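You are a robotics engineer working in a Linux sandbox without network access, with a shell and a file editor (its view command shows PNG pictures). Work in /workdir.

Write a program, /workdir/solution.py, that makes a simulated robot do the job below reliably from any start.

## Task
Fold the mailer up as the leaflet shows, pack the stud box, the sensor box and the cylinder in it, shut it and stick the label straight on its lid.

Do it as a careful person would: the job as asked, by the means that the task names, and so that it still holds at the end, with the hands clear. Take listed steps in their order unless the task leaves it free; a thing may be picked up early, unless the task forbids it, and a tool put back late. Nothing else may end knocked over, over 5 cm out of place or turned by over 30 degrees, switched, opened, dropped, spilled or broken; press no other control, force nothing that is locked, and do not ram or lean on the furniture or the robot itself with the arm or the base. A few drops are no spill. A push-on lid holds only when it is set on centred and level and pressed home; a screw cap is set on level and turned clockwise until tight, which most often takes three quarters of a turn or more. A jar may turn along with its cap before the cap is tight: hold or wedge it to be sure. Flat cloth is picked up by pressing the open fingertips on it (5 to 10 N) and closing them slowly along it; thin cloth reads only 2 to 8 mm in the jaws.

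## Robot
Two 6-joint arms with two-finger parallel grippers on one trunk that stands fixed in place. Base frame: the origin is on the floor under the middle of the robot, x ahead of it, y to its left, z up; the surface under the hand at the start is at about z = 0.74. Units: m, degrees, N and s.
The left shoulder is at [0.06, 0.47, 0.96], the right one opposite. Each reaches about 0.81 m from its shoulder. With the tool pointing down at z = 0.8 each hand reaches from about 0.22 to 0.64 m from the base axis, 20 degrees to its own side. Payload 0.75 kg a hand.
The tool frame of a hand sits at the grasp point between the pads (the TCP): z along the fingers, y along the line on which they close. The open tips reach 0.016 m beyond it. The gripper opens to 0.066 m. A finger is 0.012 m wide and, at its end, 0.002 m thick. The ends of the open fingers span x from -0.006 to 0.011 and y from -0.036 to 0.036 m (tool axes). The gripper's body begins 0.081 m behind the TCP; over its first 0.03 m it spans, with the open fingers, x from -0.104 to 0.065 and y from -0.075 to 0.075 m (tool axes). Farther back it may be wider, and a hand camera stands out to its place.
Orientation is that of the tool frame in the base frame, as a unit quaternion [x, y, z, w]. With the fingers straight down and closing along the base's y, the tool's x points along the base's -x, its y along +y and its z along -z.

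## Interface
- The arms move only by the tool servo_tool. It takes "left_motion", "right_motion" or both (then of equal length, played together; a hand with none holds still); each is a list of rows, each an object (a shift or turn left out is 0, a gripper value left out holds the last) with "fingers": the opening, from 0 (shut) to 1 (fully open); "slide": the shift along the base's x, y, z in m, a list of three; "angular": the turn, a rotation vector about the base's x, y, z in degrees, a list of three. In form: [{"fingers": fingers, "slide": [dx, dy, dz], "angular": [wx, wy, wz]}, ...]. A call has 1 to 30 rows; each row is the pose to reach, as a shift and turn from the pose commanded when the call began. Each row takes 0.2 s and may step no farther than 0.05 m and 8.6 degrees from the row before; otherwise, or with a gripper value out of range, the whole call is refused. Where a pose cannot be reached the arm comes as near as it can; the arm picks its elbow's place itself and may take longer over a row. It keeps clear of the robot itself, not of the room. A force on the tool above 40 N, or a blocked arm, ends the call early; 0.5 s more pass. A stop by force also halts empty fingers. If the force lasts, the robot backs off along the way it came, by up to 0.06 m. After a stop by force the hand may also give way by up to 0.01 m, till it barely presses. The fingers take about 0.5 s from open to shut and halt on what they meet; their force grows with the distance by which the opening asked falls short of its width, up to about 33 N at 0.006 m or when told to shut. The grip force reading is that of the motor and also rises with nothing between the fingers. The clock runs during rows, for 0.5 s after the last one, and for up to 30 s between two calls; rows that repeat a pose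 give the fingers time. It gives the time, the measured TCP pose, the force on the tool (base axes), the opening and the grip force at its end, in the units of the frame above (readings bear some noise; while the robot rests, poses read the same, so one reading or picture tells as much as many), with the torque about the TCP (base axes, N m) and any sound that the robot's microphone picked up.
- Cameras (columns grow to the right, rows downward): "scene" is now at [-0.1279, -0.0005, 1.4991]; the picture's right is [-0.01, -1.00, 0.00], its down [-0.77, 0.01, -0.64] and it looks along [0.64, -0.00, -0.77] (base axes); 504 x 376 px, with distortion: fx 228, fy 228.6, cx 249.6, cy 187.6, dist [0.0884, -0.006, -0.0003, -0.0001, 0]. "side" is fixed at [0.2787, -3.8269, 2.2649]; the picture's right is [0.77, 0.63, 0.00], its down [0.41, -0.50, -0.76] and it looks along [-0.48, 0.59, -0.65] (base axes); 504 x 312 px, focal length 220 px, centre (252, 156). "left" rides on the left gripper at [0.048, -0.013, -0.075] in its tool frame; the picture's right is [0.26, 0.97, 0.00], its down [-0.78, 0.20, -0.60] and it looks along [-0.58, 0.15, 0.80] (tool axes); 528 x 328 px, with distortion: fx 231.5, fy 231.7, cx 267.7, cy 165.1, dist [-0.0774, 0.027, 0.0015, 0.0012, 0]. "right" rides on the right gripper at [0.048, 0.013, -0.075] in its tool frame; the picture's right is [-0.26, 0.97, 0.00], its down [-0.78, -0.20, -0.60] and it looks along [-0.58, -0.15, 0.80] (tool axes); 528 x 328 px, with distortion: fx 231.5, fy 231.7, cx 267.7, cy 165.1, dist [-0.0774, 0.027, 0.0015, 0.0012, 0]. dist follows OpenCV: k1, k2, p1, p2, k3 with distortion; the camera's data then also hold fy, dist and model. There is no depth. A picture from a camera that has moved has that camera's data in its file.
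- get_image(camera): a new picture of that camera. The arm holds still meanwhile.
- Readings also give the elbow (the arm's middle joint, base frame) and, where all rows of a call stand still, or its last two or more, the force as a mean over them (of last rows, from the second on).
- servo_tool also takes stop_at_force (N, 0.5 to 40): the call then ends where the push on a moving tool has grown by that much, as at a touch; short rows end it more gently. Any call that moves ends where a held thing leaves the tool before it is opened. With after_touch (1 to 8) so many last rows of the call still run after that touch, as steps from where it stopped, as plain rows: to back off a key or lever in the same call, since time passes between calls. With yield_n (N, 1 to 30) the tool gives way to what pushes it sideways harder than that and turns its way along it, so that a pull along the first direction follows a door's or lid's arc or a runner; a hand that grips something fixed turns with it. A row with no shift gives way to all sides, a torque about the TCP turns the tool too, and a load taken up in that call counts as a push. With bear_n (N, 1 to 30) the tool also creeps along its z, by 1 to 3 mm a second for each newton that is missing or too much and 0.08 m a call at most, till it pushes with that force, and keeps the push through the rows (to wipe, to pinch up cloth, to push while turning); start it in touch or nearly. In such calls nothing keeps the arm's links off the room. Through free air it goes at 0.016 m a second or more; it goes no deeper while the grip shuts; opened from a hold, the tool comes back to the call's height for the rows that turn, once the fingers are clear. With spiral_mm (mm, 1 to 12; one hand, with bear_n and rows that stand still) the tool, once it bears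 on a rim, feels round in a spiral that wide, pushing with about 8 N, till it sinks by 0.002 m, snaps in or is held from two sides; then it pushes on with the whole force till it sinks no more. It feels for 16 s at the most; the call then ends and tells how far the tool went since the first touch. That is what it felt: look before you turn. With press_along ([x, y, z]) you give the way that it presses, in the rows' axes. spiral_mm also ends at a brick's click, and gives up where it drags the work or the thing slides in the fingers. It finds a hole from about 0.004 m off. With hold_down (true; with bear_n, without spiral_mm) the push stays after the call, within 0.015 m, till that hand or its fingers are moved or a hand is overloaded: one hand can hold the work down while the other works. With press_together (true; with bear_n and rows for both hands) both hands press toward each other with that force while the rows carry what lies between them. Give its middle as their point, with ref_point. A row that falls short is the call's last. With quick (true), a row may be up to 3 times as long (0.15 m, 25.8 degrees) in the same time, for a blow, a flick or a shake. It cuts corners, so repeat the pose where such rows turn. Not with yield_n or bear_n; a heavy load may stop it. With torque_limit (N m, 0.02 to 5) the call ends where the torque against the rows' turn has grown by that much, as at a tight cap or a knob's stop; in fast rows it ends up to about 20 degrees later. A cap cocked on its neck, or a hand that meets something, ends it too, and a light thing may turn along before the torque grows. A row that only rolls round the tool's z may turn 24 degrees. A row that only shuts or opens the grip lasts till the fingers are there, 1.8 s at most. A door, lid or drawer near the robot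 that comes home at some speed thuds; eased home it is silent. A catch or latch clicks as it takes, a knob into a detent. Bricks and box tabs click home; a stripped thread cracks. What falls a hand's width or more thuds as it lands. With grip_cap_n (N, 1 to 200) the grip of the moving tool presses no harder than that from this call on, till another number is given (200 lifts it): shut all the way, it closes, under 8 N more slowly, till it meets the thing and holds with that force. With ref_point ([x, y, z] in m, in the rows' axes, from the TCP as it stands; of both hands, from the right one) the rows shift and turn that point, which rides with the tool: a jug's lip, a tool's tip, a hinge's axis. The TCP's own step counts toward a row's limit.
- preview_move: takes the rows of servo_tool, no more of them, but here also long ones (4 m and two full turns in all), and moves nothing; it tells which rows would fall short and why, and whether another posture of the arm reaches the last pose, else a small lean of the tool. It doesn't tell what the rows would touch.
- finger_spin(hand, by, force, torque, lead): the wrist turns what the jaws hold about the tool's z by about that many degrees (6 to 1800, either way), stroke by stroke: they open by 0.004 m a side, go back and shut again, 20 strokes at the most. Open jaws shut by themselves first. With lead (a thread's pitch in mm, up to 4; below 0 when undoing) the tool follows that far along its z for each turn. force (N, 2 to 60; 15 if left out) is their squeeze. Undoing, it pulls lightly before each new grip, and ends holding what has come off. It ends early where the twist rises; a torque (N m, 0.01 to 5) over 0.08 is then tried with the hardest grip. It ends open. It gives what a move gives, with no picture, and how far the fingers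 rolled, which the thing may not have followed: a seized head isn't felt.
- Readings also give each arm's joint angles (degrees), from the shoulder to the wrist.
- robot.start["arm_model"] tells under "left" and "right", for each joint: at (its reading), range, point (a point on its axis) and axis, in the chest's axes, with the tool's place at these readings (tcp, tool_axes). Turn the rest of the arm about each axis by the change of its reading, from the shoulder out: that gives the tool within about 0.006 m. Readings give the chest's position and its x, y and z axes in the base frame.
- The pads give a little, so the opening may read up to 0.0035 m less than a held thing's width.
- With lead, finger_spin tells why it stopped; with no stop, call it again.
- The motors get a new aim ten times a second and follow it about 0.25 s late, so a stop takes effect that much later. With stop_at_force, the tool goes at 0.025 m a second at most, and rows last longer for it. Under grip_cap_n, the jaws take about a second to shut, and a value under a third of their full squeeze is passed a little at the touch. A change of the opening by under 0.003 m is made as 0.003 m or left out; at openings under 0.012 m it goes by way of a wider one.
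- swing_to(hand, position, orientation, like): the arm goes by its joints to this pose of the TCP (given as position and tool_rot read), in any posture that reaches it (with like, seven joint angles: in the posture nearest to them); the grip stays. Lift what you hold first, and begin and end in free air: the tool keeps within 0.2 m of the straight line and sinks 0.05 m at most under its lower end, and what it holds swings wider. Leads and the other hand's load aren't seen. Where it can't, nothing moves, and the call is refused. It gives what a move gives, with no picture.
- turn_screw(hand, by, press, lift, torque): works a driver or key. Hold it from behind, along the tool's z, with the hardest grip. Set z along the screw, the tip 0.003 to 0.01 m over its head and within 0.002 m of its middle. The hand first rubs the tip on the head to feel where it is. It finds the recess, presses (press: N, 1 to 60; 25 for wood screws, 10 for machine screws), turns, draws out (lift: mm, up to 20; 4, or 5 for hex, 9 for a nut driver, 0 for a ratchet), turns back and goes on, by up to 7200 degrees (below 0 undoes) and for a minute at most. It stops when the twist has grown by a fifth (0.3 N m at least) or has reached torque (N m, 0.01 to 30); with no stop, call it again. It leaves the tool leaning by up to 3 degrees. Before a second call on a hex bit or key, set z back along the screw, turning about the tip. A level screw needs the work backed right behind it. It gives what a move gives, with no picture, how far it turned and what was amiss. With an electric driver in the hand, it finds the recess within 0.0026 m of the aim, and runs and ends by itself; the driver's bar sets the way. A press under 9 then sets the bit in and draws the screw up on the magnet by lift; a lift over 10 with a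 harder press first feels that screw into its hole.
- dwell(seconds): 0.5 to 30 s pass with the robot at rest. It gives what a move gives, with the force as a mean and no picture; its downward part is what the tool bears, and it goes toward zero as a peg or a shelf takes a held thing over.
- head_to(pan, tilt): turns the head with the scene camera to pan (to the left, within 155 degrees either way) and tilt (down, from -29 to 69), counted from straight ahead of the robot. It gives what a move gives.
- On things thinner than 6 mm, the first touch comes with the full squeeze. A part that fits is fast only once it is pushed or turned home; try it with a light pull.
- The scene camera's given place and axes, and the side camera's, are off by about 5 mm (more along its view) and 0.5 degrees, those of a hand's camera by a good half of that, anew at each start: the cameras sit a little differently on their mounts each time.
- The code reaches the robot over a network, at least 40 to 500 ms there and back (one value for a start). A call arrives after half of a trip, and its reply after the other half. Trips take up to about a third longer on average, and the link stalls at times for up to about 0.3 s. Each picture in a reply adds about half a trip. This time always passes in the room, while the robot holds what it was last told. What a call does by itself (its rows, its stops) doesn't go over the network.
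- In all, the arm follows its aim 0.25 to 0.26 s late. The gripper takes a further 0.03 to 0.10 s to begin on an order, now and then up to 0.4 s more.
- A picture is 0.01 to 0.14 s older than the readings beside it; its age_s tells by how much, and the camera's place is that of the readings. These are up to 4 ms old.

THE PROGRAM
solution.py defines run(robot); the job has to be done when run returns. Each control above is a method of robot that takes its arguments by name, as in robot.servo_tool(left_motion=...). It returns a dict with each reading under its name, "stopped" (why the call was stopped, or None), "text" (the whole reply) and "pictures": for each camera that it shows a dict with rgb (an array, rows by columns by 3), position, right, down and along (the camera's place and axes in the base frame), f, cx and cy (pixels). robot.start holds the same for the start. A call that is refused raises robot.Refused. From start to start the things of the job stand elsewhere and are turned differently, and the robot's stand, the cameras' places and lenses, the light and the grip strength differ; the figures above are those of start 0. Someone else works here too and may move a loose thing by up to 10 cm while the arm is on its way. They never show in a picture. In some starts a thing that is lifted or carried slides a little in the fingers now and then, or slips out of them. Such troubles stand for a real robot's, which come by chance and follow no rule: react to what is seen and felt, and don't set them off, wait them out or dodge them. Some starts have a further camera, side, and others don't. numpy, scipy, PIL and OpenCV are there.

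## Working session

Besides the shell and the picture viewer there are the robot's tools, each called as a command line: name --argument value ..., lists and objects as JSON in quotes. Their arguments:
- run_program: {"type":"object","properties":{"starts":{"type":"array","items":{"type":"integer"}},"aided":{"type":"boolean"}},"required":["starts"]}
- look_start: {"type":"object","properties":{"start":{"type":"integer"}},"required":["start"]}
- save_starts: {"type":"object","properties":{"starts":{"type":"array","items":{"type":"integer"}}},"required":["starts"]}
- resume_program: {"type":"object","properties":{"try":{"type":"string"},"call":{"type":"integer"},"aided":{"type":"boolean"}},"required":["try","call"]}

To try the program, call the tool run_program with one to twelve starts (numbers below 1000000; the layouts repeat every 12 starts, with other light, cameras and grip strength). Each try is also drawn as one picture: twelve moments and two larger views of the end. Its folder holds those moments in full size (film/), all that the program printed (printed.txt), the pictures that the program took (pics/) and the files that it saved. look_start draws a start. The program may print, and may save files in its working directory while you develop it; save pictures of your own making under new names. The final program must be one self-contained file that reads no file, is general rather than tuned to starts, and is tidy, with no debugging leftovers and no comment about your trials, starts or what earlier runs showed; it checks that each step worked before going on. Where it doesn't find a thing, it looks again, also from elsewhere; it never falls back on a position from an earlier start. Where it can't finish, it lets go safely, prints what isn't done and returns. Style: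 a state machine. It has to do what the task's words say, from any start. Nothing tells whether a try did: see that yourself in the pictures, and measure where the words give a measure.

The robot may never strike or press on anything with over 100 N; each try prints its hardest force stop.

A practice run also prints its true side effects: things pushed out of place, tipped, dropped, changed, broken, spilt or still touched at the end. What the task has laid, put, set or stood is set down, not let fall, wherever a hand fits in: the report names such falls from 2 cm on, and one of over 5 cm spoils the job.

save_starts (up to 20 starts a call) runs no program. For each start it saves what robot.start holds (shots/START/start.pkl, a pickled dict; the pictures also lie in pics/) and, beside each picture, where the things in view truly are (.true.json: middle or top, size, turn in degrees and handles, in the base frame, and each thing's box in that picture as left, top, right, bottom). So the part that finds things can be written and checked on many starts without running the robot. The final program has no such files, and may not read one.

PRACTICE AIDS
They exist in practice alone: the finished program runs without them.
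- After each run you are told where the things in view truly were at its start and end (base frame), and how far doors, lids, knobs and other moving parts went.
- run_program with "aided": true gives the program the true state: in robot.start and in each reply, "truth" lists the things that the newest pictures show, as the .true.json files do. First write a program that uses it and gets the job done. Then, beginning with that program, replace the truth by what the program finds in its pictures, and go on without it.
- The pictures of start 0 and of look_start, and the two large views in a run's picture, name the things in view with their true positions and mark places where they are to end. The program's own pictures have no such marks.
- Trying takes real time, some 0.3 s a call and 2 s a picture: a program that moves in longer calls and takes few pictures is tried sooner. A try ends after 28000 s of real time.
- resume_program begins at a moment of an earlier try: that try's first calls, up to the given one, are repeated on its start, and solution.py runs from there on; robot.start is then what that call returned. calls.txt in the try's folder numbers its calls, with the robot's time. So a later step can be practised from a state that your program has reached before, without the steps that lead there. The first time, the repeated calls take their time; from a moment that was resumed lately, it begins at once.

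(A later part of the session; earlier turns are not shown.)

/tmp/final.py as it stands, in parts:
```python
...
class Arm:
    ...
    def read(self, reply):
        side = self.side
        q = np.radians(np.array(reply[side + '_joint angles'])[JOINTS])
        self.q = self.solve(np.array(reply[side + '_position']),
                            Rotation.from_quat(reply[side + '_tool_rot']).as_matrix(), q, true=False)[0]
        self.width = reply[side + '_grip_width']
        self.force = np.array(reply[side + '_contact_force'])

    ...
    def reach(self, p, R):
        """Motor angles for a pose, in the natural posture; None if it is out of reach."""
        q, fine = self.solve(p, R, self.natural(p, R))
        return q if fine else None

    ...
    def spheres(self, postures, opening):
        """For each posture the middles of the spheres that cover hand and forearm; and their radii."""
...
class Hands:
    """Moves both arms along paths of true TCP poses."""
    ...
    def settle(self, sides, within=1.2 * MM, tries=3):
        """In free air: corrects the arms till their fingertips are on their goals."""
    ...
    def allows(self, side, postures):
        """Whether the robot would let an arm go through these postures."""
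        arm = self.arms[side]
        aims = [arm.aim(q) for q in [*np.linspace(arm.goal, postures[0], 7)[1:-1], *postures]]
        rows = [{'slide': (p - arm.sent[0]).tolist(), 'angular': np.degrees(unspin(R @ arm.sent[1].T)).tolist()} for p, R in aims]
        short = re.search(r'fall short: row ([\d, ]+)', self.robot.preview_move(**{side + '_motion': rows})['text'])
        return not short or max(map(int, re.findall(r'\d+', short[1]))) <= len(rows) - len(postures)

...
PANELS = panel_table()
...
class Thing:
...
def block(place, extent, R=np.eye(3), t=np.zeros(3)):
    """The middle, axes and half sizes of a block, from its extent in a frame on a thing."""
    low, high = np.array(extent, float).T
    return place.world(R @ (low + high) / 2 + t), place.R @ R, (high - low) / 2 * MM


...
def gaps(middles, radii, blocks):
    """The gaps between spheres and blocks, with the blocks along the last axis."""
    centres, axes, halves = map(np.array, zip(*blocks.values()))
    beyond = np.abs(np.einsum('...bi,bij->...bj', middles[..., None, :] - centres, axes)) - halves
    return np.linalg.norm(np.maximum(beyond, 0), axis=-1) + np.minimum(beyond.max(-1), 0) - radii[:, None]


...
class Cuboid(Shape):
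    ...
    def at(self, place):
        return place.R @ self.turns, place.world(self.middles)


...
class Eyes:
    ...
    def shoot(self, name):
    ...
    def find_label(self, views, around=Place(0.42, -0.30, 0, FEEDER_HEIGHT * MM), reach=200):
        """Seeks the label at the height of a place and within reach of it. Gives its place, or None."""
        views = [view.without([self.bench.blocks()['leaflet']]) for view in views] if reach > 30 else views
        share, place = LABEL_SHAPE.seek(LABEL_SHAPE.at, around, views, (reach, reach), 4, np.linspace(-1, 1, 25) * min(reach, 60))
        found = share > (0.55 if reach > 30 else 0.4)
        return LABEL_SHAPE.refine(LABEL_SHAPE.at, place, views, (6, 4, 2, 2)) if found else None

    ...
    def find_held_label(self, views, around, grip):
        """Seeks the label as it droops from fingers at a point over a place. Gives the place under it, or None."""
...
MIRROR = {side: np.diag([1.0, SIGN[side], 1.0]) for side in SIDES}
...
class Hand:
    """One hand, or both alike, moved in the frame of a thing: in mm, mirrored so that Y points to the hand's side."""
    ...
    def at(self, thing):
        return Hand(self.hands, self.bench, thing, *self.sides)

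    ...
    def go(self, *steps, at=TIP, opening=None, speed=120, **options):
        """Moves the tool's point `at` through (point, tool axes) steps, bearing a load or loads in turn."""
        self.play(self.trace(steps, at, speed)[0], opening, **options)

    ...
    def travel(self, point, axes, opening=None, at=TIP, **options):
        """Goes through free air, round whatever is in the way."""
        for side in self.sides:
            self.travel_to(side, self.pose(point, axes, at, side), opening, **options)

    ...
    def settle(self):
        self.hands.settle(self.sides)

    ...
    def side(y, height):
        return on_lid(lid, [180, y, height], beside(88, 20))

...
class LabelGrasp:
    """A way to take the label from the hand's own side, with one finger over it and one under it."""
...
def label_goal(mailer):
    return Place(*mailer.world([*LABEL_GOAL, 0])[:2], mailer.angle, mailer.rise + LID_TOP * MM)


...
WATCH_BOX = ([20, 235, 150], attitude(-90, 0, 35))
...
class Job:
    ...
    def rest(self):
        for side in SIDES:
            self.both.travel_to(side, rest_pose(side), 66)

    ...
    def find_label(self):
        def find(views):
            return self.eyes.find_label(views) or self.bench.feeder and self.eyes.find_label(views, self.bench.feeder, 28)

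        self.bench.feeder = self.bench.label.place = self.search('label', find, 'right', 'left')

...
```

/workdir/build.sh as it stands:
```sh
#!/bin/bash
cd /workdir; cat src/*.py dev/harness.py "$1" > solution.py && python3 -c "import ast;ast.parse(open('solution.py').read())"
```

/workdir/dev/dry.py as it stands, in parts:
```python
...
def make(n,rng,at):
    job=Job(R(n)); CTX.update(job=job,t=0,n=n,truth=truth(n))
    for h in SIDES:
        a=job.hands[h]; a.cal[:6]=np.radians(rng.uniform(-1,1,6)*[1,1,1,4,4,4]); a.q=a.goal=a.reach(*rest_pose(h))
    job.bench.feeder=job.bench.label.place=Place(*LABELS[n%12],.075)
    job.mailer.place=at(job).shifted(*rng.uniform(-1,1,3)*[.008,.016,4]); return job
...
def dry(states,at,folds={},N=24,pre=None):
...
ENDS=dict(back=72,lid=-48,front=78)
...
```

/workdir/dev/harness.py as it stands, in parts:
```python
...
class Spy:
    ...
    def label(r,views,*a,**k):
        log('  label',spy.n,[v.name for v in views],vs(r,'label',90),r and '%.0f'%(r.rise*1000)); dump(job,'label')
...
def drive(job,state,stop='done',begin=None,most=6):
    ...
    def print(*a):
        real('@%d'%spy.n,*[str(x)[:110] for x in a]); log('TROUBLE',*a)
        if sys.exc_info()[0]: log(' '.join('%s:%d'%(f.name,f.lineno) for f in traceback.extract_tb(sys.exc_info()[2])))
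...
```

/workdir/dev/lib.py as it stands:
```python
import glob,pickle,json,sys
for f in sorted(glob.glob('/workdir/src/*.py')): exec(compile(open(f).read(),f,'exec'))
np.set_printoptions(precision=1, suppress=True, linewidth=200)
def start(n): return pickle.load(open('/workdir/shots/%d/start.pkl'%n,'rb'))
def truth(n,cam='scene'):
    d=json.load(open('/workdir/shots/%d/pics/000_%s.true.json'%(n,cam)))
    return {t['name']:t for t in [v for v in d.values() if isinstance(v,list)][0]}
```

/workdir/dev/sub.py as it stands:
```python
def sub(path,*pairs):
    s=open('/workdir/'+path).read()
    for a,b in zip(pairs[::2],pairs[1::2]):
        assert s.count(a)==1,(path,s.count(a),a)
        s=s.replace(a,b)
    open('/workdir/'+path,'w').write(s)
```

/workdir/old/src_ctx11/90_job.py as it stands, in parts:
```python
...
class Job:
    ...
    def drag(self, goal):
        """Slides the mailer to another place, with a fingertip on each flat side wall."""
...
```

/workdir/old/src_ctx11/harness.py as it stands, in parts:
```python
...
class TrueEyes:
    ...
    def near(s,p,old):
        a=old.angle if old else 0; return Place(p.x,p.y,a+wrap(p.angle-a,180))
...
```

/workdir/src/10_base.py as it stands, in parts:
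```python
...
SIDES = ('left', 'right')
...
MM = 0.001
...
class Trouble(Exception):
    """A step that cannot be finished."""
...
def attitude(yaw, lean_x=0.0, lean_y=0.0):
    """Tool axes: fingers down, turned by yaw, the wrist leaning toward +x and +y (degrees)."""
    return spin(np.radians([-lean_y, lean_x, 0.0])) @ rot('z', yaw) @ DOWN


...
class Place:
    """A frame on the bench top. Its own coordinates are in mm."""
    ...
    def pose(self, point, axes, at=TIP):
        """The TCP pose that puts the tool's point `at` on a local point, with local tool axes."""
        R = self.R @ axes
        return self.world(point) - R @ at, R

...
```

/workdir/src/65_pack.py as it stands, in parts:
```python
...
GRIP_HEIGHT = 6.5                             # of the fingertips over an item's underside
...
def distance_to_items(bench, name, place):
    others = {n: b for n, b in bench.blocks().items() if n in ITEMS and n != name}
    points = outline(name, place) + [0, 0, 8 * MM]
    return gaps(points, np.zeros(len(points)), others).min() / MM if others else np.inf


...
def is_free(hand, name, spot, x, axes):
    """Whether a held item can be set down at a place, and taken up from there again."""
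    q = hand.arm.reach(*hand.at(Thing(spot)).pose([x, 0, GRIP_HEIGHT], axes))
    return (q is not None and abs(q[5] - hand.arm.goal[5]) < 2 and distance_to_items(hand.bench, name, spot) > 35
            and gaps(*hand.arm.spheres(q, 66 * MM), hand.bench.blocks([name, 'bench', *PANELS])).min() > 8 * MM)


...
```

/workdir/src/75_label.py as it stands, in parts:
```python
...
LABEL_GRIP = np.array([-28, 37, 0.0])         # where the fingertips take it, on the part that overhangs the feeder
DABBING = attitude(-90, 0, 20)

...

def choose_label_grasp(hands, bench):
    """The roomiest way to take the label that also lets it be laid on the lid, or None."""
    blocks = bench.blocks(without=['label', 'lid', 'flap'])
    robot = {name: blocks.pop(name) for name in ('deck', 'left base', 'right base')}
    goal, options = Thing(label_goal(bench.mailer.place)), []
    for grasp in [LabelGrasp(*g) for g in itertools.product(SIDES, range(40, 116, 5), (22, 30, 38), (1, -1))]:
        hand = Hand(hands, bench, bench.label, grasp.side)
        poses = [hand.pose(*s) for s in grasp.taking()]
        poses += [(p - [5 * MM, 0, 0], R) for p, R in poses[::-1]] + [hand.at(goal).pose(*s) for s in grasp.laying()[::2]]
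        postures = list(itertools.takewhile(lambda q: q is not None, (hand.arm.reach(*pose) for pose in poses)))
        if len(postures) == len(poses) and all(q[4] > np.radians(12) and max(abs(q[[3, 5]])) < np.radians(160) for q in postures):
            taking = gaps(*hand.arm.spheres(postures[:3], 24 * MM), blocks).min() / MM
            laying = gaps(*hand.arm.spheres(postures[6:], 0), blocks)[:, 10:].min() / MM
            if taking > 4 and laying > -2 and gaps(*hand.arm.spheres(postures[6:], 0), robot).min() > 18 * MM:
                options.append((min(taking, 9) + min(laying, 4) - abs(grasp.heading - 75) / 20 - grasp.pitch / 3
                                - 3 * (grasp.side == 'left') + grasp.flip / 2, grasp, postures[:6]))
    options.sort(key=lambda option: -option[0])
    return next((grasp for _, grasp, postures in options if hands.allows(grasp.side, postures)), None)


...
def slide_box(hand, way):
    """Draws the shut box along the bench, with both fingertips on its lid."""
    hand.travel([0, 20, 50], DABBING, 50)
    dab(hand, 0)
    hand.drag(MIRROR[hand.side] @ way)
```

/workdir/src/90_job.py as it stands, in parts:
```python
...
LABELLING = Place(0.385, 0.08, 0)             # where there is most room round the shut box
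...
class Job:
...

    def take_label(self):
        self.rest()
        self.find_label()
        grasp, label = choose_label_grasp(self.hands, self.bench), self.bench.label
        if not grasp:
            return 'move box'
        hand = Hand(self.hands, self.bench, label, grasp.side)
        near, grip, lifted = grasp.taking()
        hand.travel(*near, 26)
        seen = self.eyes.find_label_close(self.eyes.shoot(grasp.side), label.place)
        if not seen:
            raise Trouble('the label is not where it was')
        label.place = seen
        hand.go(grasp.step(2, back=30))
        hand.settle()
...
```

```bash
cd /workdir; cat > dev/c35.py <<'EOF'
__name__='x'; exec(open('/workdir/dev/dry.py').read())
BOX={**ENDS,'back':90,'front':90,'lid':90,'flap':90,**{s+' '+p:90 for s in SIDES for p in('outer','top','inner','front ear','back ear','wing')}}
def fallows(self,side,qs):
    P=Place(0,0,0); return gaps(*self[side].spheres(np.array(qs)-self[side].cal[:6],.026),dict(a=block(P,((-300,153),(-900,900),(0,175))),b=block(P,((0,170),(-550,-390),(0,165))))).min()>0
Hands.allows=fallows
def options(hands,bench):
    blocks = bench.blocks(without=['label', 'lid', 'flap'])
    robot = {name: blocks.pop(name) for name in ('deck', 'left base', 'right base')}
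    goal, options = Thing(label_goal(bench.mailer.place)), []
    for grasp in [LabelGrasp(*g) for g in itertools.product(SIDES, range(30, 126, 5), (22, 30, 38,46,54,62), (1, -1))]:
        hand = Hand(hands, bench, bench.label, grasp.side)
        poses = [hand.pose(*s) for s in grasp.taking()]
        poses += [(p - [5 * MM, 0, 0], R) for p, R in poses[::-1]] + [hand.at(goal).pose(*s) for s in grasp.laying()[::2]]
        postures = list(itertools.takewhile(lambda q: q is not None, (hand.arm.reach(*pose) for pose in poses)))
        if len(postures) == len(poses) and all(q[4] > np.radians(12) and max(abs(q[[3, 5]])) < np.radians(160) for q in postures):
            taking = gaps(*hand.arm.spheres(postures[:3], 24 * MM), blocks).min() / MM
            laying = gaps(*hand.arm.spheres(postures[6:], 0), blocks)[:, 10:].min() / MM
            aside = gaps(*hand.arm.spheres(postures[6:], 0), robot).min() / MM
            if taking > 4 and laying > -2 and aside>18 and hands.allows(grasp.side,postures[:6]):
                options.append((min(taking, 9) + min(laying, 4) - abs(grasp.heading - 75) / 20 - grasp.pitch / 3
                                - 3 * (grasp.side == 'left') + grasp.flip / 2, grasp.side[0],grasp.heading,grasp.pitch,grasp.flip))
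    return sorted(options,reverse=True)
for y in (-.25,-.29,-.33):
  for x in (.26,.29,.32,.35,.54):
    row=[]
    for a in (-38,-25,-12,0,20,38):
        job=make(0,np.random.default_rng(0),lambda j:Place(0,0,0)); job.folds.update(BOX); job.mailer.place=Place(.385,.08,0)
        for h in SIDES: job.hands[h].cal[:]=0
        job.bench.feeder=job.bench.label.place=Place(x,y,a,.075)
        o=options(job.hands,job.bench); row.append('%s h%3d p%d f%2d n%2d'%(*o[0][1:],len(o)) if o else '        --        ')
    print('%.2f %.2f'%(x,y),' | '.join(row),flush=True)
EOF
time python3 dev/c35.py
```

```text
0.26 -0.25 l h 65 p22 f 1 n13 | l h 80 p22 f 1 n27 | l h 75 p22 f 1 n23 | l h 90 p22 f 1 n18 | r h 75 p22 f 1 n41 | r h 70 p22 f 1 n66
0.29 -0.25 l h 70 p22 f 1 n 8 | l h 80 p22 f 1 n29 | l h 80 p22 f 1 n42 | r h 80 p22 f 1 n46 | r h 75 p22 f 1 n58 | r h 75 p22 f-1 n31
0.32 -0.25 l h 65 p30 f 1 n 2 | l h 80 p22 f 1 n27 | l h 65 p22 f 1 n60 | r h 75 p22 f 1 n60 | r h 75 p22 f 1 n71 | r h 75 p22 f 1 n37
0.35 -0.25 r h 90 p38 f 1 n 4 | r h 75 p38 f 1 n25 | r h 80 p22 f 1 n63 | r h 75 p22 f 1 n79 | r h 75 p22 f 1 n74 | r h 75 p22 f 1 n65
0.54 -0.25 r h 75 p22 f 1 n44 | r h 75 p22 f 1 n52 | r h 75 p22 f 1 n53 | r h 75 p22 f 1 n56 | r h 75 p22 f 1 n46 | r h 75 p38 f-1 n13
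0.26 -0.29         --         | l h 65 p22 f 1 n 8 | l h 75 p22 f 1 n14 | l h 90 p22 f 1 n 8 | r h 75 p22 f 1 n40 | r h 75 p22 f 1 n66
Still running in the background as job /tmp/bash_jobs.1000/25dd4694d732 (pid 18062).
```

```bash
cat /tmp/bash_jobs.1000/25dd4694d732/stdout
```

```text
0.26 -0.25 l h 65 p22 f 1 n13 | l h 80 p22 f 1 n27 | l h 75 p22 f 1 n23 | l h 90 p22 f 1 n18 | r h 75 p22 f 1 n41 | r h 70 p22 f 1 n66
0.29 -0.25 l h 70 p22 f 1 n 8 | l h 80 p22 f 1 n29 | l h 80 p22 f 1 n42 | r h 80 p22 f 1 n46 | r h 75 p22 f 1 n58 | r h 75 p22 f-1 n31
0.32 -0.25 l h 65 p30 f 1 n 2 | l h 80 p22 f 1 n27 | l h 65 p22 f 1 n60 | r h 75 p22 f 1 n60 | r h 75 p22 f 1 n71 | r h 75 p22 f 1 n37
0.35 -0.25 r h 90 p38 f 1 n 4 | r h 75 p38 f 1 n25 | r h 80 p22 f 1 n63 | r h 75 p22 f 1 n79 | r h 75 p22 f 1 n74 | r h 75 p22 f 1 n65
0.54 -0.25 r h 75 p22 f 1 n44 | r h 75 p22 f 1 n52 | r h 75 p22 f 1 n53 | r h 75 p22 f 1 n56 | r h 75 p22 f 1 n46 | r h 75 p38 f-1 n13
0.26 -0.29         --         | l h 65 p22 f 1 n 8 | l h 75 p22 f 1 n14 | l h 90 p22 f 1 n 8 | r h 75 p22 f 1 n40 | r h 75 p22 f 1 n66
0.29 -0.29         --         | l h 65 p22 f 1 n 8 | l h 75 p22 f 1 n21 | r h 80 p22 f 1 n35 | r h 75 p22 f 1 n57 | r h 75 p22 f 1 n66
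0.32 -0.29 r h 95 p62 f 1 n 1 | r h 85 p46 f 1 n10 | l h 75 p22 f 1 n31 | r h 75 p22 f 1 n46 | r h 75 p22 f 1 n67 | r h 80 p22 f 1 n63
0.35 -0.29 r h 90 p38 f 1 n 7 | r h 75 p38 f 1 n23 | r h 80 p22 f 1 n36 | r h 75 p22 f 1 n56 | r h 75 p30 f 1 n58 | r h 80 p22 f 1 n64
0.54 -0.29 r h 75 p22 f 1 n50 | r h 75 p22 f 1 n53 | r h 75 p22 f 1 n55 | r h 75 p30 f 1 n51 | r h 75 p30 f 1 n43 | r h 75 p30 f-1 n13
0.26 -0.33         --         |         --         |         --         |         --         | r h 75 p22 f 1 n39 | r h 75 p22 f 1 n61
0.29 -0.33         --         | r h 95 p62 f 1 n 2 | r h 85 p54 f 1 n10 | r h 80 p22 f 1 n27 | r h 75 p22 f 1 n56 | r h 75 p30 f 1 n56
0.32 -0.33 r h 90 p62 f 1 n 4 | r h 85 p46 f 1 n12 | r h 85 p22 f 1 n26 | r h 75 p22 f 1 n44 | r h 75 p22 f 1 n61 | r h 75 p38 f 1 n53
0.35 -0.33 r h 85 p46 f 1 n11 | r h 75 p38 f 1 n23 | r h 80 p22 f 1 n38 | r h 75 p22 f 1 n60 | r h 75 p30 f-1 n48 | r h 75 p38 f 1 n51
0.54 -0.33 r h 75 p22 f 1 n51 | r h 70 p22 f 1 n45 | r h 75 p30 f 1 n46 | r h 75 p38 f 1 n42 | r h 75 p38 f 1 n38 | r h 75 p38 f-1 n15
```

```bash
cd /workdir; cat > /tmp/p.py <<'EOF'
exec(open('/workdir/dev/sub.py').read())
sub('src/65_pack.py',
'''    q = hand.arm.reach(*hand.at(Thing(spot)).pose([x, 0, GRIP_HEIGHT], axes))
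    return (q is not None and abs(q[5] - hand.arm.goal[5]) < 2 and distance_to_items(hand.bench, name, spot) > 35
            and gaps(*hand.arm.spheres(q, 66 * MM), hand.bench.blocks([name, 'bench', *PANELS])).min() > 8 * MM)
''',
'''    p, R = hand.at(Thing(spot)).pose([x, 0, GRIP_HEIGHT], axes)
    postures = [hand.arm.reach(p - back * R[:, 2], R) for back in (0, 85 * MM)]
    return (all(q is not None and abs(q[5] - hand.arm.goal[5]) < 2 for q in postures)
            and distance_to_items(hand.bench, name, spot) > 35
            and gaps(*hand.arm.spheres(postures, 66 * MM), hand.bench.blocks([name, 'bench', *PANELS])).min() > 8 * MM)
''')
sub('src/75_label.py',
'''def choose_label_grasp(hands, bench):''','''def choose_label_grasp(hands, bench, pitches):''',
'''range(40, 116, 5), (22, 30, 38), (1, -1))''','''range(40, 116, 5), pitches, (1, -1))''',
'''DABBING = ''','''FLAT_PITCHES, STEEP_PITCHES = (22, 30, 38), (46, 54)     # of the fingers as they take it
DABBING = ''',
'''    hand.drag(MIRROR[hand.side] @ way)
''',
'''    hand.drag(MIRROR[hand.side] @ way)


def nudge_feeder(hand):
    """Pushes the feeder's rear end a little toward the middle of the bench, which turns its label away from the robot's deck."""
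    axes = attitude(-90, 0, 20)
    hand.travel([85, 82, 30], axes, 0)
    hand.go(([85, 78, -25], axes))
    hand.go(([85, 16, -25], axes), speed=25, stop_at_force=25)
    hand.go(([85, 40, -25], axes), ([85, 55, 40], axes))
''')
sub('src/90_job.py',
'''        grasp, label = choose_label_grasp(self.hands, self.bench), self.bench.label
        if not grasp:
            return 'move box'
''',
'''        label = self.bench.label
        grasp = (choose_label_grasp(self.hands, self.bench, FLAT_PITCHES)
                 or choose_label_grasp(self.hands, self.bench, STEEP_PITCHES))
        if not grasp:
            return 'move feeder' if self.mailer.place.near(LABELLING, 15, 90) else 'move box'
''',
'''    def take_label(self):''',
'''    def move_feeder(self):
        """Makes room at a feeder that stands close to the robot; only once, so that it stays near its place."""
        if self.visits['move feeder'] > 1:
            raise Trouble('the label is out of reach')
        nudge_feeder(self.right.at(Thing(self.bench.feeder)))
        return 'take label'

    def take_label(self):''')
EOF
python3 /tmp/p.py; cat dev/harness.py | sed -n 1,200p | grep -n "def drive" -A45; for r in 099_start165 099_start160 099_start163 099_start167; do echo $r $(grep "=== take label" runs/$r/log.txt); done
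```

```text
137:def drive(job,state,stop='done',begin=None,most=6):
138-    global print
139-    state=begin or state; path=[]; t0=time.time(); real=print; spy=job.hands.robot
140-    def print(*a):
141-        real('@%d'%spy.n,*[str(x)[:110] for x in a]); log('TROUBLE',*a)
142-        if sys.exc_info()[0]: log(' '.join('%s:%d'%(f.name,f.lineno) for f in traceback.extract_tb(sys.exc_info()[2])))
143-    try:
144-        while state not in('done',stop):
145-            save(job,state); log('=== %s call %d t=%.0f'%(state,spy.n,spy.t)); path.append('%s@%d'%(state,spy.n))
146-            if sum(job.troubles.values())>most: raise Trouble('enough')
147-            state=job.step(state)
148-        save(job,state); path.append('%s@%d'%(state,spy.n))
149-    except Exception as e:
150-        log(traceback.format_exc()); path.append('FAIL@%d %r'%(spy.n,e))
151-        for c in ('scene','left','right'): spy.get_image(camera=c)
152-    real(' '.join(path[-3:]),'t=%.0f real=%.0f'%(spy.t,time.time()-t0))
099_start165 === take label call 578 t=1161
099_start160 === take label call 628 t=1332
099_start163 === take label call 545 t=1056
099_start167 === take label call 585 t=1079
```

```bash
cd /workdir; cat > dev/e40.py <<'EOF'
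def run(robot):
    job,state=make(robot)
    drive(job,state,stop='make room')
    f=job.bench.feeder
    pushes=1 if f.angle<-5 else 2 if f.y<-.31 or f.x>.31 else 3
    for i in range(pushes):
        hand=job.right.at(Thing(job.bench.feeder)); axes=attitude(-90,0,-20)
        hand.travel([85,-82,30],axes,0); hand.go(([85,-78,-25],axes)); hand.go(([85,-16,-25],axes),speed=25,stop_at_force=25); hand.go(([85,-40,-25],axes),([85,-55,40],axes))
        job.rest(); job.find_label(); print(job.bench.feeder)
    job.mailer.place=LABELLING
    drive(job,'take label',stop='lay label')
    g=job.grasp
    if g:
        print(job.bench.feeder,vars(g))
        aim=Thing(label_goal(job.mailer.place)); hand=Hand(job.hands,job.bench,aim,g.side); other=job.left if g.side=='right' else job.right
        above=g.laying()[0]; hand.travel(*above); hand.settle(); other.travel(*WATCH_BOX,66)
        print(aim.place,job.eyes.find_held_label([job.eyes.shoot(n) for n in ('scene',other.side)],aim.place,MIRROR[hand.side]@above[0]))
EOF
./build.sh dev/e40.py
```

```text
(no output)
```

run_program --starts '[160,163,165,167]' --aided true

```text
start 160: the program ran to its end; ended at 149 s after 58 calls; force stops 0; side effects: spares label is still touched; picture: runs/102_start160/film.png
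truly, at the start (base frame, m): mailer middle [0.293, 0.146, 0.741], turned -59.0 degrees; stud box middle [0.257, 0.369, 0.749], turned -54.0 degrees; mailer inside top [0.296, 0.148, 0.743], turned -59.0 degrees; sensor box middle [0.321, 0.484, 0.748], turned 52.0 degrees; cylinder middle [0.541, 0.376, 0.748], turned -81.0 degrees; label middle [0.262, -0.262, 0.815], turned -103.0 degrees; mailer right front ear middle [0.28, -0.001, 0.741], turned to -0.0 degrees (shut 90.0, open 0.0); mailer right outer wall middle [0.359, 0.034, 0.741], turned to -0.0 degrees (shut 90.0, open 0.0); mailer right wall top middle [0.377, 0.004, 0.741], turned to 0.0 degrees (shut 90.0, open 0.0); mailer front wall middle [0.217, 0.101, 0.741], turned to 0.0 degrees (shut 90.0, open 0.0); mailer right inner wall middle [0.395, -0.025, 0.741], turned to 0.0 degrees (shut 90.0, open 0.0); mailer right back ear middle [0.428, 0.087, 0.741], turned to 0.0 degrees (shut 90.0, open 0.0); mailer back wall middle [0.368, 0.191, 0.741], turned to -0.0 degrees (shut 90.0, open 0.0); mailer right lid wing middle [0.499, 0.141, 0.741], turned to 0.0 degrees (shut 90.0, open 0.0); mailer left outer wall middle [0.226, 0.258, 0.741], turned to -0.0 degrees (shut 90.0, open 0.0); mailer lid middle [0.442, 0.235, 0.741], turned to -0.0 degrees (shut 90.0, open 0.0)
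truly, at the end (base frame, m): mailer middle [0.293, 0.146, 0.741], turned -59.0 degrees; stud box middle [0.257, 0.369, 0.749], turned -54.0 degrees; mailer inside top [0.296, 0.148, 0.743], turned -59.0 degrees; sensor box middle [0.321, 0.484, 0.748], turned 52.0 degrees; cylinder middle [0.541, 0.376, 0.748], turned -81.0 degrees; label middle [0.386, 0.06, 0.866], turned -92.0 degrees; mailer right outer wall middle [0.359, 0.034, 0.741], turned to -0.0 degrees (shut 90.0, open 0.0); mailer right back ear middle [0.428, 0.087, 0.741], turned to 0.0 degrees (shut 90.0, open 0.0); mailer back wall middle [0.368, 0.191, 0.741], turned to -0.0 degrees (shut 90.0, open 0.0); mailer right wall top middle [0.377, 0.004, 0.741], turned to 0.0 degrees (shut 90.0, open 0.0); mailer right front ear middle [0.28, -0.001, 0.741], turned to -0.0 degrees (shut 90.0, open 0.0); mailer front wall middle [0.217, 0.101, 0.741], turned to 0.0 degrees (shut 90.0, open 0.0); mailer right inner wall middle [0.395, -0.025, 0.741], turned to 0.0 degrees (shut 90.0, open 0.0); mailer right lid wing middle [0.499, 0.141, 0.741], turned to 0.0 degrees (shut 90.0, open 0.0); mailer lid middle [0.442, 0.235, 0.741], turned to -0.0 degrees (shut 90.0, open 0.0); label feeder middle [0.301, -0.3, 0.777], turned -115.0 degrees
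truly, parts that move: mailer right front ear turns from 90 (shut) to 0 (open) degrees: -0 at the start, -0 to -0 on the way, -0 at the end; mailer right outer wall turns from 90 (shut) to 0 (open) degrees: -0 at the start, -0 to -0 on the way, -0 at the end; mailer right wall top turns from 90 (shut) to 0 (open) degrees: 0 at the start, 0 to 0 on the way, 0 at the end; mailer front wall turns from 90 (shut) to 0 (open) degrees: 0 at the start, 0 to 0 on the way, 0 at the end; mailer right inner wall turns from 90 (shut) to 0 (open) degrees: 0 at the start, 0 to 0 on the way, 0 at the end; mailer right back ear turns from 90 (shut) to 0 (open) degrees: 0 at the start, 0 to 0 on the way, 0 at the end; mailer back wall turns from 90 (shut) to 0 (open) degrees: -0 at the start, -0 to -0 on the way, -0 at the end; mailer right lid wing turns from 90 (shut) to 0 (open) degrees: 0 at the start, 0 to 0 on the way, 0 at the end
survey@0 make room@29 t=58 real=98
@36 (0.2597, -0.2801, -25.1)
@51 take label@36 lay label@51 t=135 real=38
@51 @51 (0.2597, -0.2801, -25.1) {'side': 'left', 'heading': 75, 'pitch': 22, 'flip': 1, 'point': array([-28.,  37.,   0.])}
@58 @58 (0.3850, 0.0600, 0.0) (0.3912, 0.0581, -1.7)

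start 163: the program ran to its end; ended at 891 s after 418 calls; force stops 0; side effects: none; picture: runs/102_start163/film.png
truly, at the start (base frame, m): mailer middle [0.318, 0.062, 0.741], turned -108.0 degrees; stud box middle [0.356, 0.418, 0.749], turned 167.0 degrees; mailer inside top [0.322, 0.06, 0.743], turned -108.0 degrees; sensor box middle [0.47, 0.433, 0.748], turned -75.0 degrees; cylinder middle [0.462, 0.315, 0.748], turned 156.0 degrees; label middle [0.329, -0.281, 0.815], turned -82.0 degrees; mailer right outer wall middle [0.279, -0.062, 0.741], turned to -0.0 degrees (shut 90.0, open 0.0); mailer front wall middle [0.234, 0.088, 0.741], turned to 0.0 degrees (shut 90.0, open 0.0); mailer back wall middle [0.402, 0.035, 0.741], turned to -0.0 degrees (shut 90.0, open 0.0); mailer right wall top middle [0.268, -0.096, 0.741], turned to 0.0 degrees (shut 90.0, open 0.0); mailer right back ear middle [0.364, -0.079, 0.741], turned to 0.0 degrees (shut 90.0, open 0.0); mailer right inner wall middle [0.258, -0.128, 0.741], turned to 0.0 degrees (shut 90.0, open 0.0); mailer left outer wall middle [0.357, 0.185, 0.741], turned to -0.0 degrees (shut 90.0, open 0.0); mailer lid middle [0.484, 0.009, 0.741], turned to -0.0 degrees (shut 90.0, open 0.0); mailer right lid wing middle [0.451, -0.096, 0.741], turned to 0.0 degrees (shut 90.0, open 0.0); mailer left front ear middle [0.272, 0.202, 0.741], turned to -0.0 degrees (shut 90.0, open 0.0)
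truly, at the end (base frame, m): mailer middle [0.318, 0.062, 0.741], turned -108.0 degrees; stud box middle [0.356, 0.418, 0.749], turned 167.0 degrees; mailer inside top [0.322, 0.06, 0.743], turned -108.0 degrees; sensor box middle [0.47, 0.433, 0.748], turned -75.0 degrees; cylinder middle [0.462, 0.315, 0.748], turned 156.0 degrees; label middle [0.336, -0.311, 0.815], turned -107.0 degrees; label feeder middle [0.379, -0.325, 0.777], turned -107.0 degrees; mailer left inner wall middle [0.378, 0.251, 0.741], turned to 0.0 degrees (shut 90.0, open 0.0); mailer left front ear middle [0.272, 0.202, 0.741], turned to -0.0 degrees (shut 90.0, open 0.0); mailer left wall top middle [0.368, 0.219, 0.741], turned to 0.0 degrees (shut 90.0, open 0.0); orange sensor plug middle [0.532, -0.523, 0.765], turned -90.0 degrees; mailer left outer wall middle [0.357, 0.185, 0.741], turned to -0.0 degrees (shut 90.0, open 0.0); orange sensor plug middle [0.532, -0.577, 0.765], turned -90.0 degrees; orange sensor plug middle [0.532, -0.623, 0.765], turned -90.0 degrees; mailer right inner wall middle [0.258, -0.128, 0.741], turned to 0.0 degrees (shut 90.0, open 0.0); mailer left back ear middle [0.437, 0.15, 0.741], turned to 0.0 degrees (shut 90.0, open 0.0)
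truly, parts that move: mailer right outer wall turns from 90 (shut) to 0 (open) degrees: -0 at the start, -0 to -0 on the way, -0 at the end; mailer front wall turns from 90 (shut) to 0 (open) degrees: 0 at the start, 0 to 0 on the way, 0 at the end; mailer back wall turns from 90 (shut) to 0 (open) degrees: -0 at the start, -0 to -0 on the way, -0 at the end; mailer right wall top turns from 90 (shut) to 0 (open) degrees: 0 at the start, 0 to 0 on the way, 0 at the end; mailer right back ear turns from 90 (shut) to 0 (open) degrees: 0 at the start, 0 to 0 on the way, 0 at the end; mailer right inner wall turns from 90 (shut) to 0 (open) degrees: 0 at the start, 0 to 0 on the way, 0 at the end; mailer left outer wall turns from 90 (shut) to 0 (open) degrees: -0 at the start, -0 to -0 on the way, -0 at the end; mailer lid turns from 90 (shut) to 0 (open) degrees: -0 at the start, -0 to -0 on the way, -0 at the end
survey@0 make room@29 t=51 real=93
@36 (0.3327, -0.2986, -5.2)
@43 (0.3343, -0.3150, -17.5)
@53 @53 take label: a move was cut short (out of reach)
@366 @366 take label: there is no headway
@377 @377 take label: there is no headway
@388 @388 take label: there is no headway
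@399 @399 take label: there is no headway
@410 @410 take label: there is no headway
@418 @418 not done: the mailer is not folded up; the stud box is not packed; the sensor box is not packed; the cylinder 
@418 take label@399 take label@410 done@418 t=891 real=806

start 165: the program ran to its end; ended at 159 s after 89 calls; force stops 0; side effects: spares label is still touched; picture: runs/102_start165/film.png
truly, at the start (base frame, m): mailer middle [0.34, 0.113, 0.741], turned -105.0 degrees; stud box middle [0.487, 0.424, 0.749], turned -35.0 degrees; mailer inside top [0.343, 0.112, 0.743], turned -105.0 degrees; sensor box middle [0.281, 0.397, 0.748], turned -134.0 degrees; cylinder middle [0.52, 0.246, 0.748], turned -135.0 degrees; label middle [0.311, -0.324, 0.815], turned -88.0 degrees; mailer left inner wall middle [0.392, 0.305, 0.741], turned to 0.0 degrees (shut 90.0, open 0.0); mailer left wall top middle [0.383, 0.272, 0.741], turned to 0.0 degrees (shut 90.0, open 0.0); mailer left front ear middle [0.287, 0.252, 0.741], turned to -0.0 degrees (shut 90.0, open 0.0); mailer right outer wall middle [0.305, -0.012, 0.741], turned to -0.0 degrees (shut 90.0, open 0.0); mailer right wall top middle [0.296, -0.046, 0.741], turned to 0.0 degrees (shut 90.0, open 0.0); mailer right inner wall middle [0.287, -0.079, 0.741], turned to 0.0 degrees (shut 90.0, open 0.0); mailer left outer wall middle [0.374, 0.239, 0.741], turned to -0.0 degrees (shut 90.0, open 0.0); mailer right front ear middle [0.224, 0.02, 0.741], turned to -0.0 degrees (shut 90.0, open 0.0); mailer right back ear middle [0.392, -0.025, 0.741], turned to 0.0 degrees (shut 90.0, open 0.0); mailer front wall middle [0.255, 0.136, 0.741], turned to 0.0 degrees (shut 90.0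, open 0.0)
truly, at the end (base frame, m): mailer middle [0.34, 0.113, 0.741], turned -105.0 degrees; stud box middle [0.487, 0.424, 0.749], turned -35.0 degrees; mailer inside top [0.343, 0.112, 0.743], turned -105.0 degrees; sensor box middle [0.281, 0.397, 0.748], turned -134.0 degrees; cylinder middle [0.52, 0.246, 0.748], turned -135.0 degrees; label middle [0.388, 0.058, 0.868], turned -89.0 degrees; mailer right back ear middle [0.392, -0.025, 0.741], turned to 0.0 degrees (shut 90.0, open 0.0); mailer right outer wall middle [0.305, -0.012, 0.741], turned to -0.0 degrees (shut 90.0, open 0.0); mailer left inner wall middle [0.392, 0.305, 0.741], turned to 0.0 degrees (shut 90.0, open 0.0); mailer left wall top middle [0.383, 0.272, 0.741], turned to 0.0 degrees (shut 90.0, open 0.0); mailer right wall top middle [0.296, -0.046, 0.741], turned to 0.0 degrees (shut 90.0, open 0.0); mailer back wall middle [0.425, 0.09, 0.741], turned to -0.0 degrees (shut 90.0, open 0.0); mailer left outer wall middle [0.374, 0.239, 0.741], turned to -0.0 degrees (shut 90.0, open 0.0); mailer right inner wall middle [0.287, -0.079, 0.741], turned to 0.0 degrees (shut 90.0, open 0.0); mailer right lid wing middle [0.479, -0.039, 0.741], turned to 0.0 degrees (shut 90.0, open 0.0); mailer left back ear middle [0.455, 0.206, 0.741], turned to 0.0 degrees (shut 90.0, open 0.0)
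truly, parts that move: mailer left inner wall turns from 90 (shut) to 0 (open) degrees: 0 at the start, 0 to 0 on the way, 0 at the end; mailer left wall top turns from 90 (shut) to 0 (open) degrees: 0 at the start, 0 to 0 on the way, 0 at the end; mailer left front ear turns from 90 (shut) to 0 (open) degrees: -0 at the start, -0 to -0 on the way, -0 at the end; mailer right outer wall turns from 90 (shut) to 0 (open) degrees: -0 at the start, -0 to -0 on the way, -0 at the end; mailer right wall top turns from 90 (shut) to 0 (open) degrees: 0 at the start, 0 to 0 on the way, 0 at the end; mailer right inner wall turns from 90 (shut) to 0 (open) degrees: 0 at the start, 0 to 0 on the way, 0 at the end; mailer left outer wall turns from 90 (shut) to 0 (open) degrees: -0 at the start, -0 to -0 on the way, -0 at the end; mailer right front ear turns from 90 (shut) to 0 (open) degrees: -0 at the start, -0 to -0 on the way, -0 at the end
survey@0 make room@29 t=53 real=95
@36 (0.3124, -0.3431, -10.8)
@43 (0.3122, -0.3597, -24.2)
@84 take label@43 lay label@84 t=148 real=50
@84 @84 (0.3122, -0.3597, -24.2) {'side': 'right', 'heading': 85, 'pitch': 38, 'flip': 1, 'point': array([-28.,  37.,   0.])}
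@89 @89 (0.3850, 0.0600, 0.0) (0.3865, 0.0629, 0.7)

start 167: the program ran to its end; ended at 428 s after 248 calls; force stops 0; side effects: none; picture: runs/102_start167/film.png
truly, at the start (base frame, m): mailer middle [0.307, 0.045, 0.741], turned -88.0 degrees; stud box middle [0.276, 0.355, 0.749], turned -68.0 degrees; mailer inside top [0.311, 0.045, 0.743], turned -88.0 degrees; sensor box middle [0.373, 0.356, 0.748], turned -68.0 degrees; cylinder middle [0.478, 0.301, 0.748], turned -88.0 degrees; label middle [0.282, -0.276, 0.815], turned -82.0 degrees; mailer back wall middle [0.396, 0.047, 0.741], turned to -0.0 degrees (shut 90.0, open 0.0); mailer right back ear middle [0.397, -0.073, 0.741], turned to 0.0 degrees (shut 90.0, open 0.0); mailer right outer wall middle [0.311, -0.085, 0.741], turned to -0.0 degrees (shut 90.0, open 0.0); mailer right wall top middle [0.312, -0.12, 0.741], turned to 0.0 degrees (shut 90.0, open 0.0); mailer lid middle [0.482, 0.05, 0.741], turned to -0.0 degrees (shut 90.0, open 0.0); mailer front wall middle [0.22, 0.042, 0.741], turned to 0.0 degrees (shut 90.0, open 0.0); mailer right lid wing middle [0.485, -0.061, 0.741], turned to 0.0 degrees (shut 90.0, open 0.0); mailer right front ear middle [0.224, -0.078, 0.741], turned to -0.0 degrees (shut 90.0, open 0.0); mailer right inner wall middle [0.313, -0.154, 0.741], turned to 0.0 degrees (shut 90.0, open 0.0); mailer left back ear middle [0.391, 0.167, 0.741], turned to 0.0 degrees (shut 90.0, open 0.0)
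truly, at the end (base frame, m): mailer middle [0.307, 0.045, 0.741], turned -88.0 degrees; stud box middle [0.276, 0.355, 0.749], turned -68.0 degrees; mailer inside top [0.311, 0.045, 0.743], turned -88.0 degrees; sensor box middle [0.373, 0.356, 0.748], turned -68.0 degrees; cylinder middle [0.478, 0.301, 0.748], turned -88.0 degrees; label middle [0.283, -0.335, 0.815], turned -118.0 degrees; label feeder middle [0.323, -0.357, 0.777], turned -118.0 degrees; mailer left inner wall middle [0.302, 0.244, 0.741], turned to 0.0 degrees (shut 90.0, open 0.0); mailer left wall top middle [0.303, 0.21, 0.741], turned to 0.0 degrees (shut 90.0, open 0.0); mailer left outer wall middle [0.304, 0.175, 0.741], turned to -0.0 degrees (shut 90.0, open 0.0); mailer left front ear middle [0.217, 0.162, 0.741], turned to -0.0 degrees (shut 90.0, open 0.0); orange sensor plug middle [0.532, -0.573, 0.765], turned -90.0 degrees; mailer right inner wall middle [0.313, -0.154, 0.741], turned to 0.0 degrees (shut 90.0, open 0.0); mailer left back ear middle [0.391, 0.167, 0.741], turned to 0.0 degrees (shut 90.0, open 0.0); orange sensor plug middle [0.532, -0.627, 0.765], turned -90.0 degrees; mailer right wall top middle [0.312, -0.12, 0.741], turned to 0.0 degrees (shut 90.0, open 0.0)
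truly, parts that move: mailer back wall turns from 90 (shut) to 0 (open) degrees: -0 at the start, -0 to -0 on the way, -0 at the end; mailer right back ear turns from 90 (shut) to 0 (open) degrees: 0 at the start, 0 to 0 on the way, 0 at the end; mailer right outer wall turns from 90 (shut) to 0 (open) degrees: -0 at the start, -0 to -0 on the way, -0 at the end; mailer right wall top turns from 90 (shut) to 0 (open) degrees: 0 at the start, 0 to 0 on the way, 0 at the end; mailer lid turns from 90 (shut) to 0 (open) degrees: -0 at the start, -0 to -0 on the way, -0 at the end; mailer front wall turns from 90 (shut) to 0 (open) degrees: 0 at the start, 0 to 0 on the way, 0 at the end; mailer right lid wing turns from 90 (shut) to 0 (open) degrees: 0 at the start, 0 to 0 on the way, 0 at the end; mailer right front ear turns from 90 (shut) to 0 (open) degrees: -0 at the start, -0 to -0 on the way, -0 at the end
survey@0 make room@29 t=50 real=96
@36 (0.2886, -0.2990, -3.2)
@43 (0.2909, -0.3180, -16.1)
@50 (0.2901, -0.3362, -30.8)
@78 @78 take label: the fingers have met the feeder
@109 @109 take label: the fingers have met the feeder
@143 @143 take label: the label has not left the feeder
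@177 @177 take label: the label has not left the feeder
@208 @208 take label: the fingers have met the feeder
@240 @240 take label: the fingers have met the feeder
@248 @248 not done: the mailer is not folded up; the stud box is not packed; the sensor box is not packed; the cylinder 
@248 take label@188 take label@219 done@248 t=428 real=330
```

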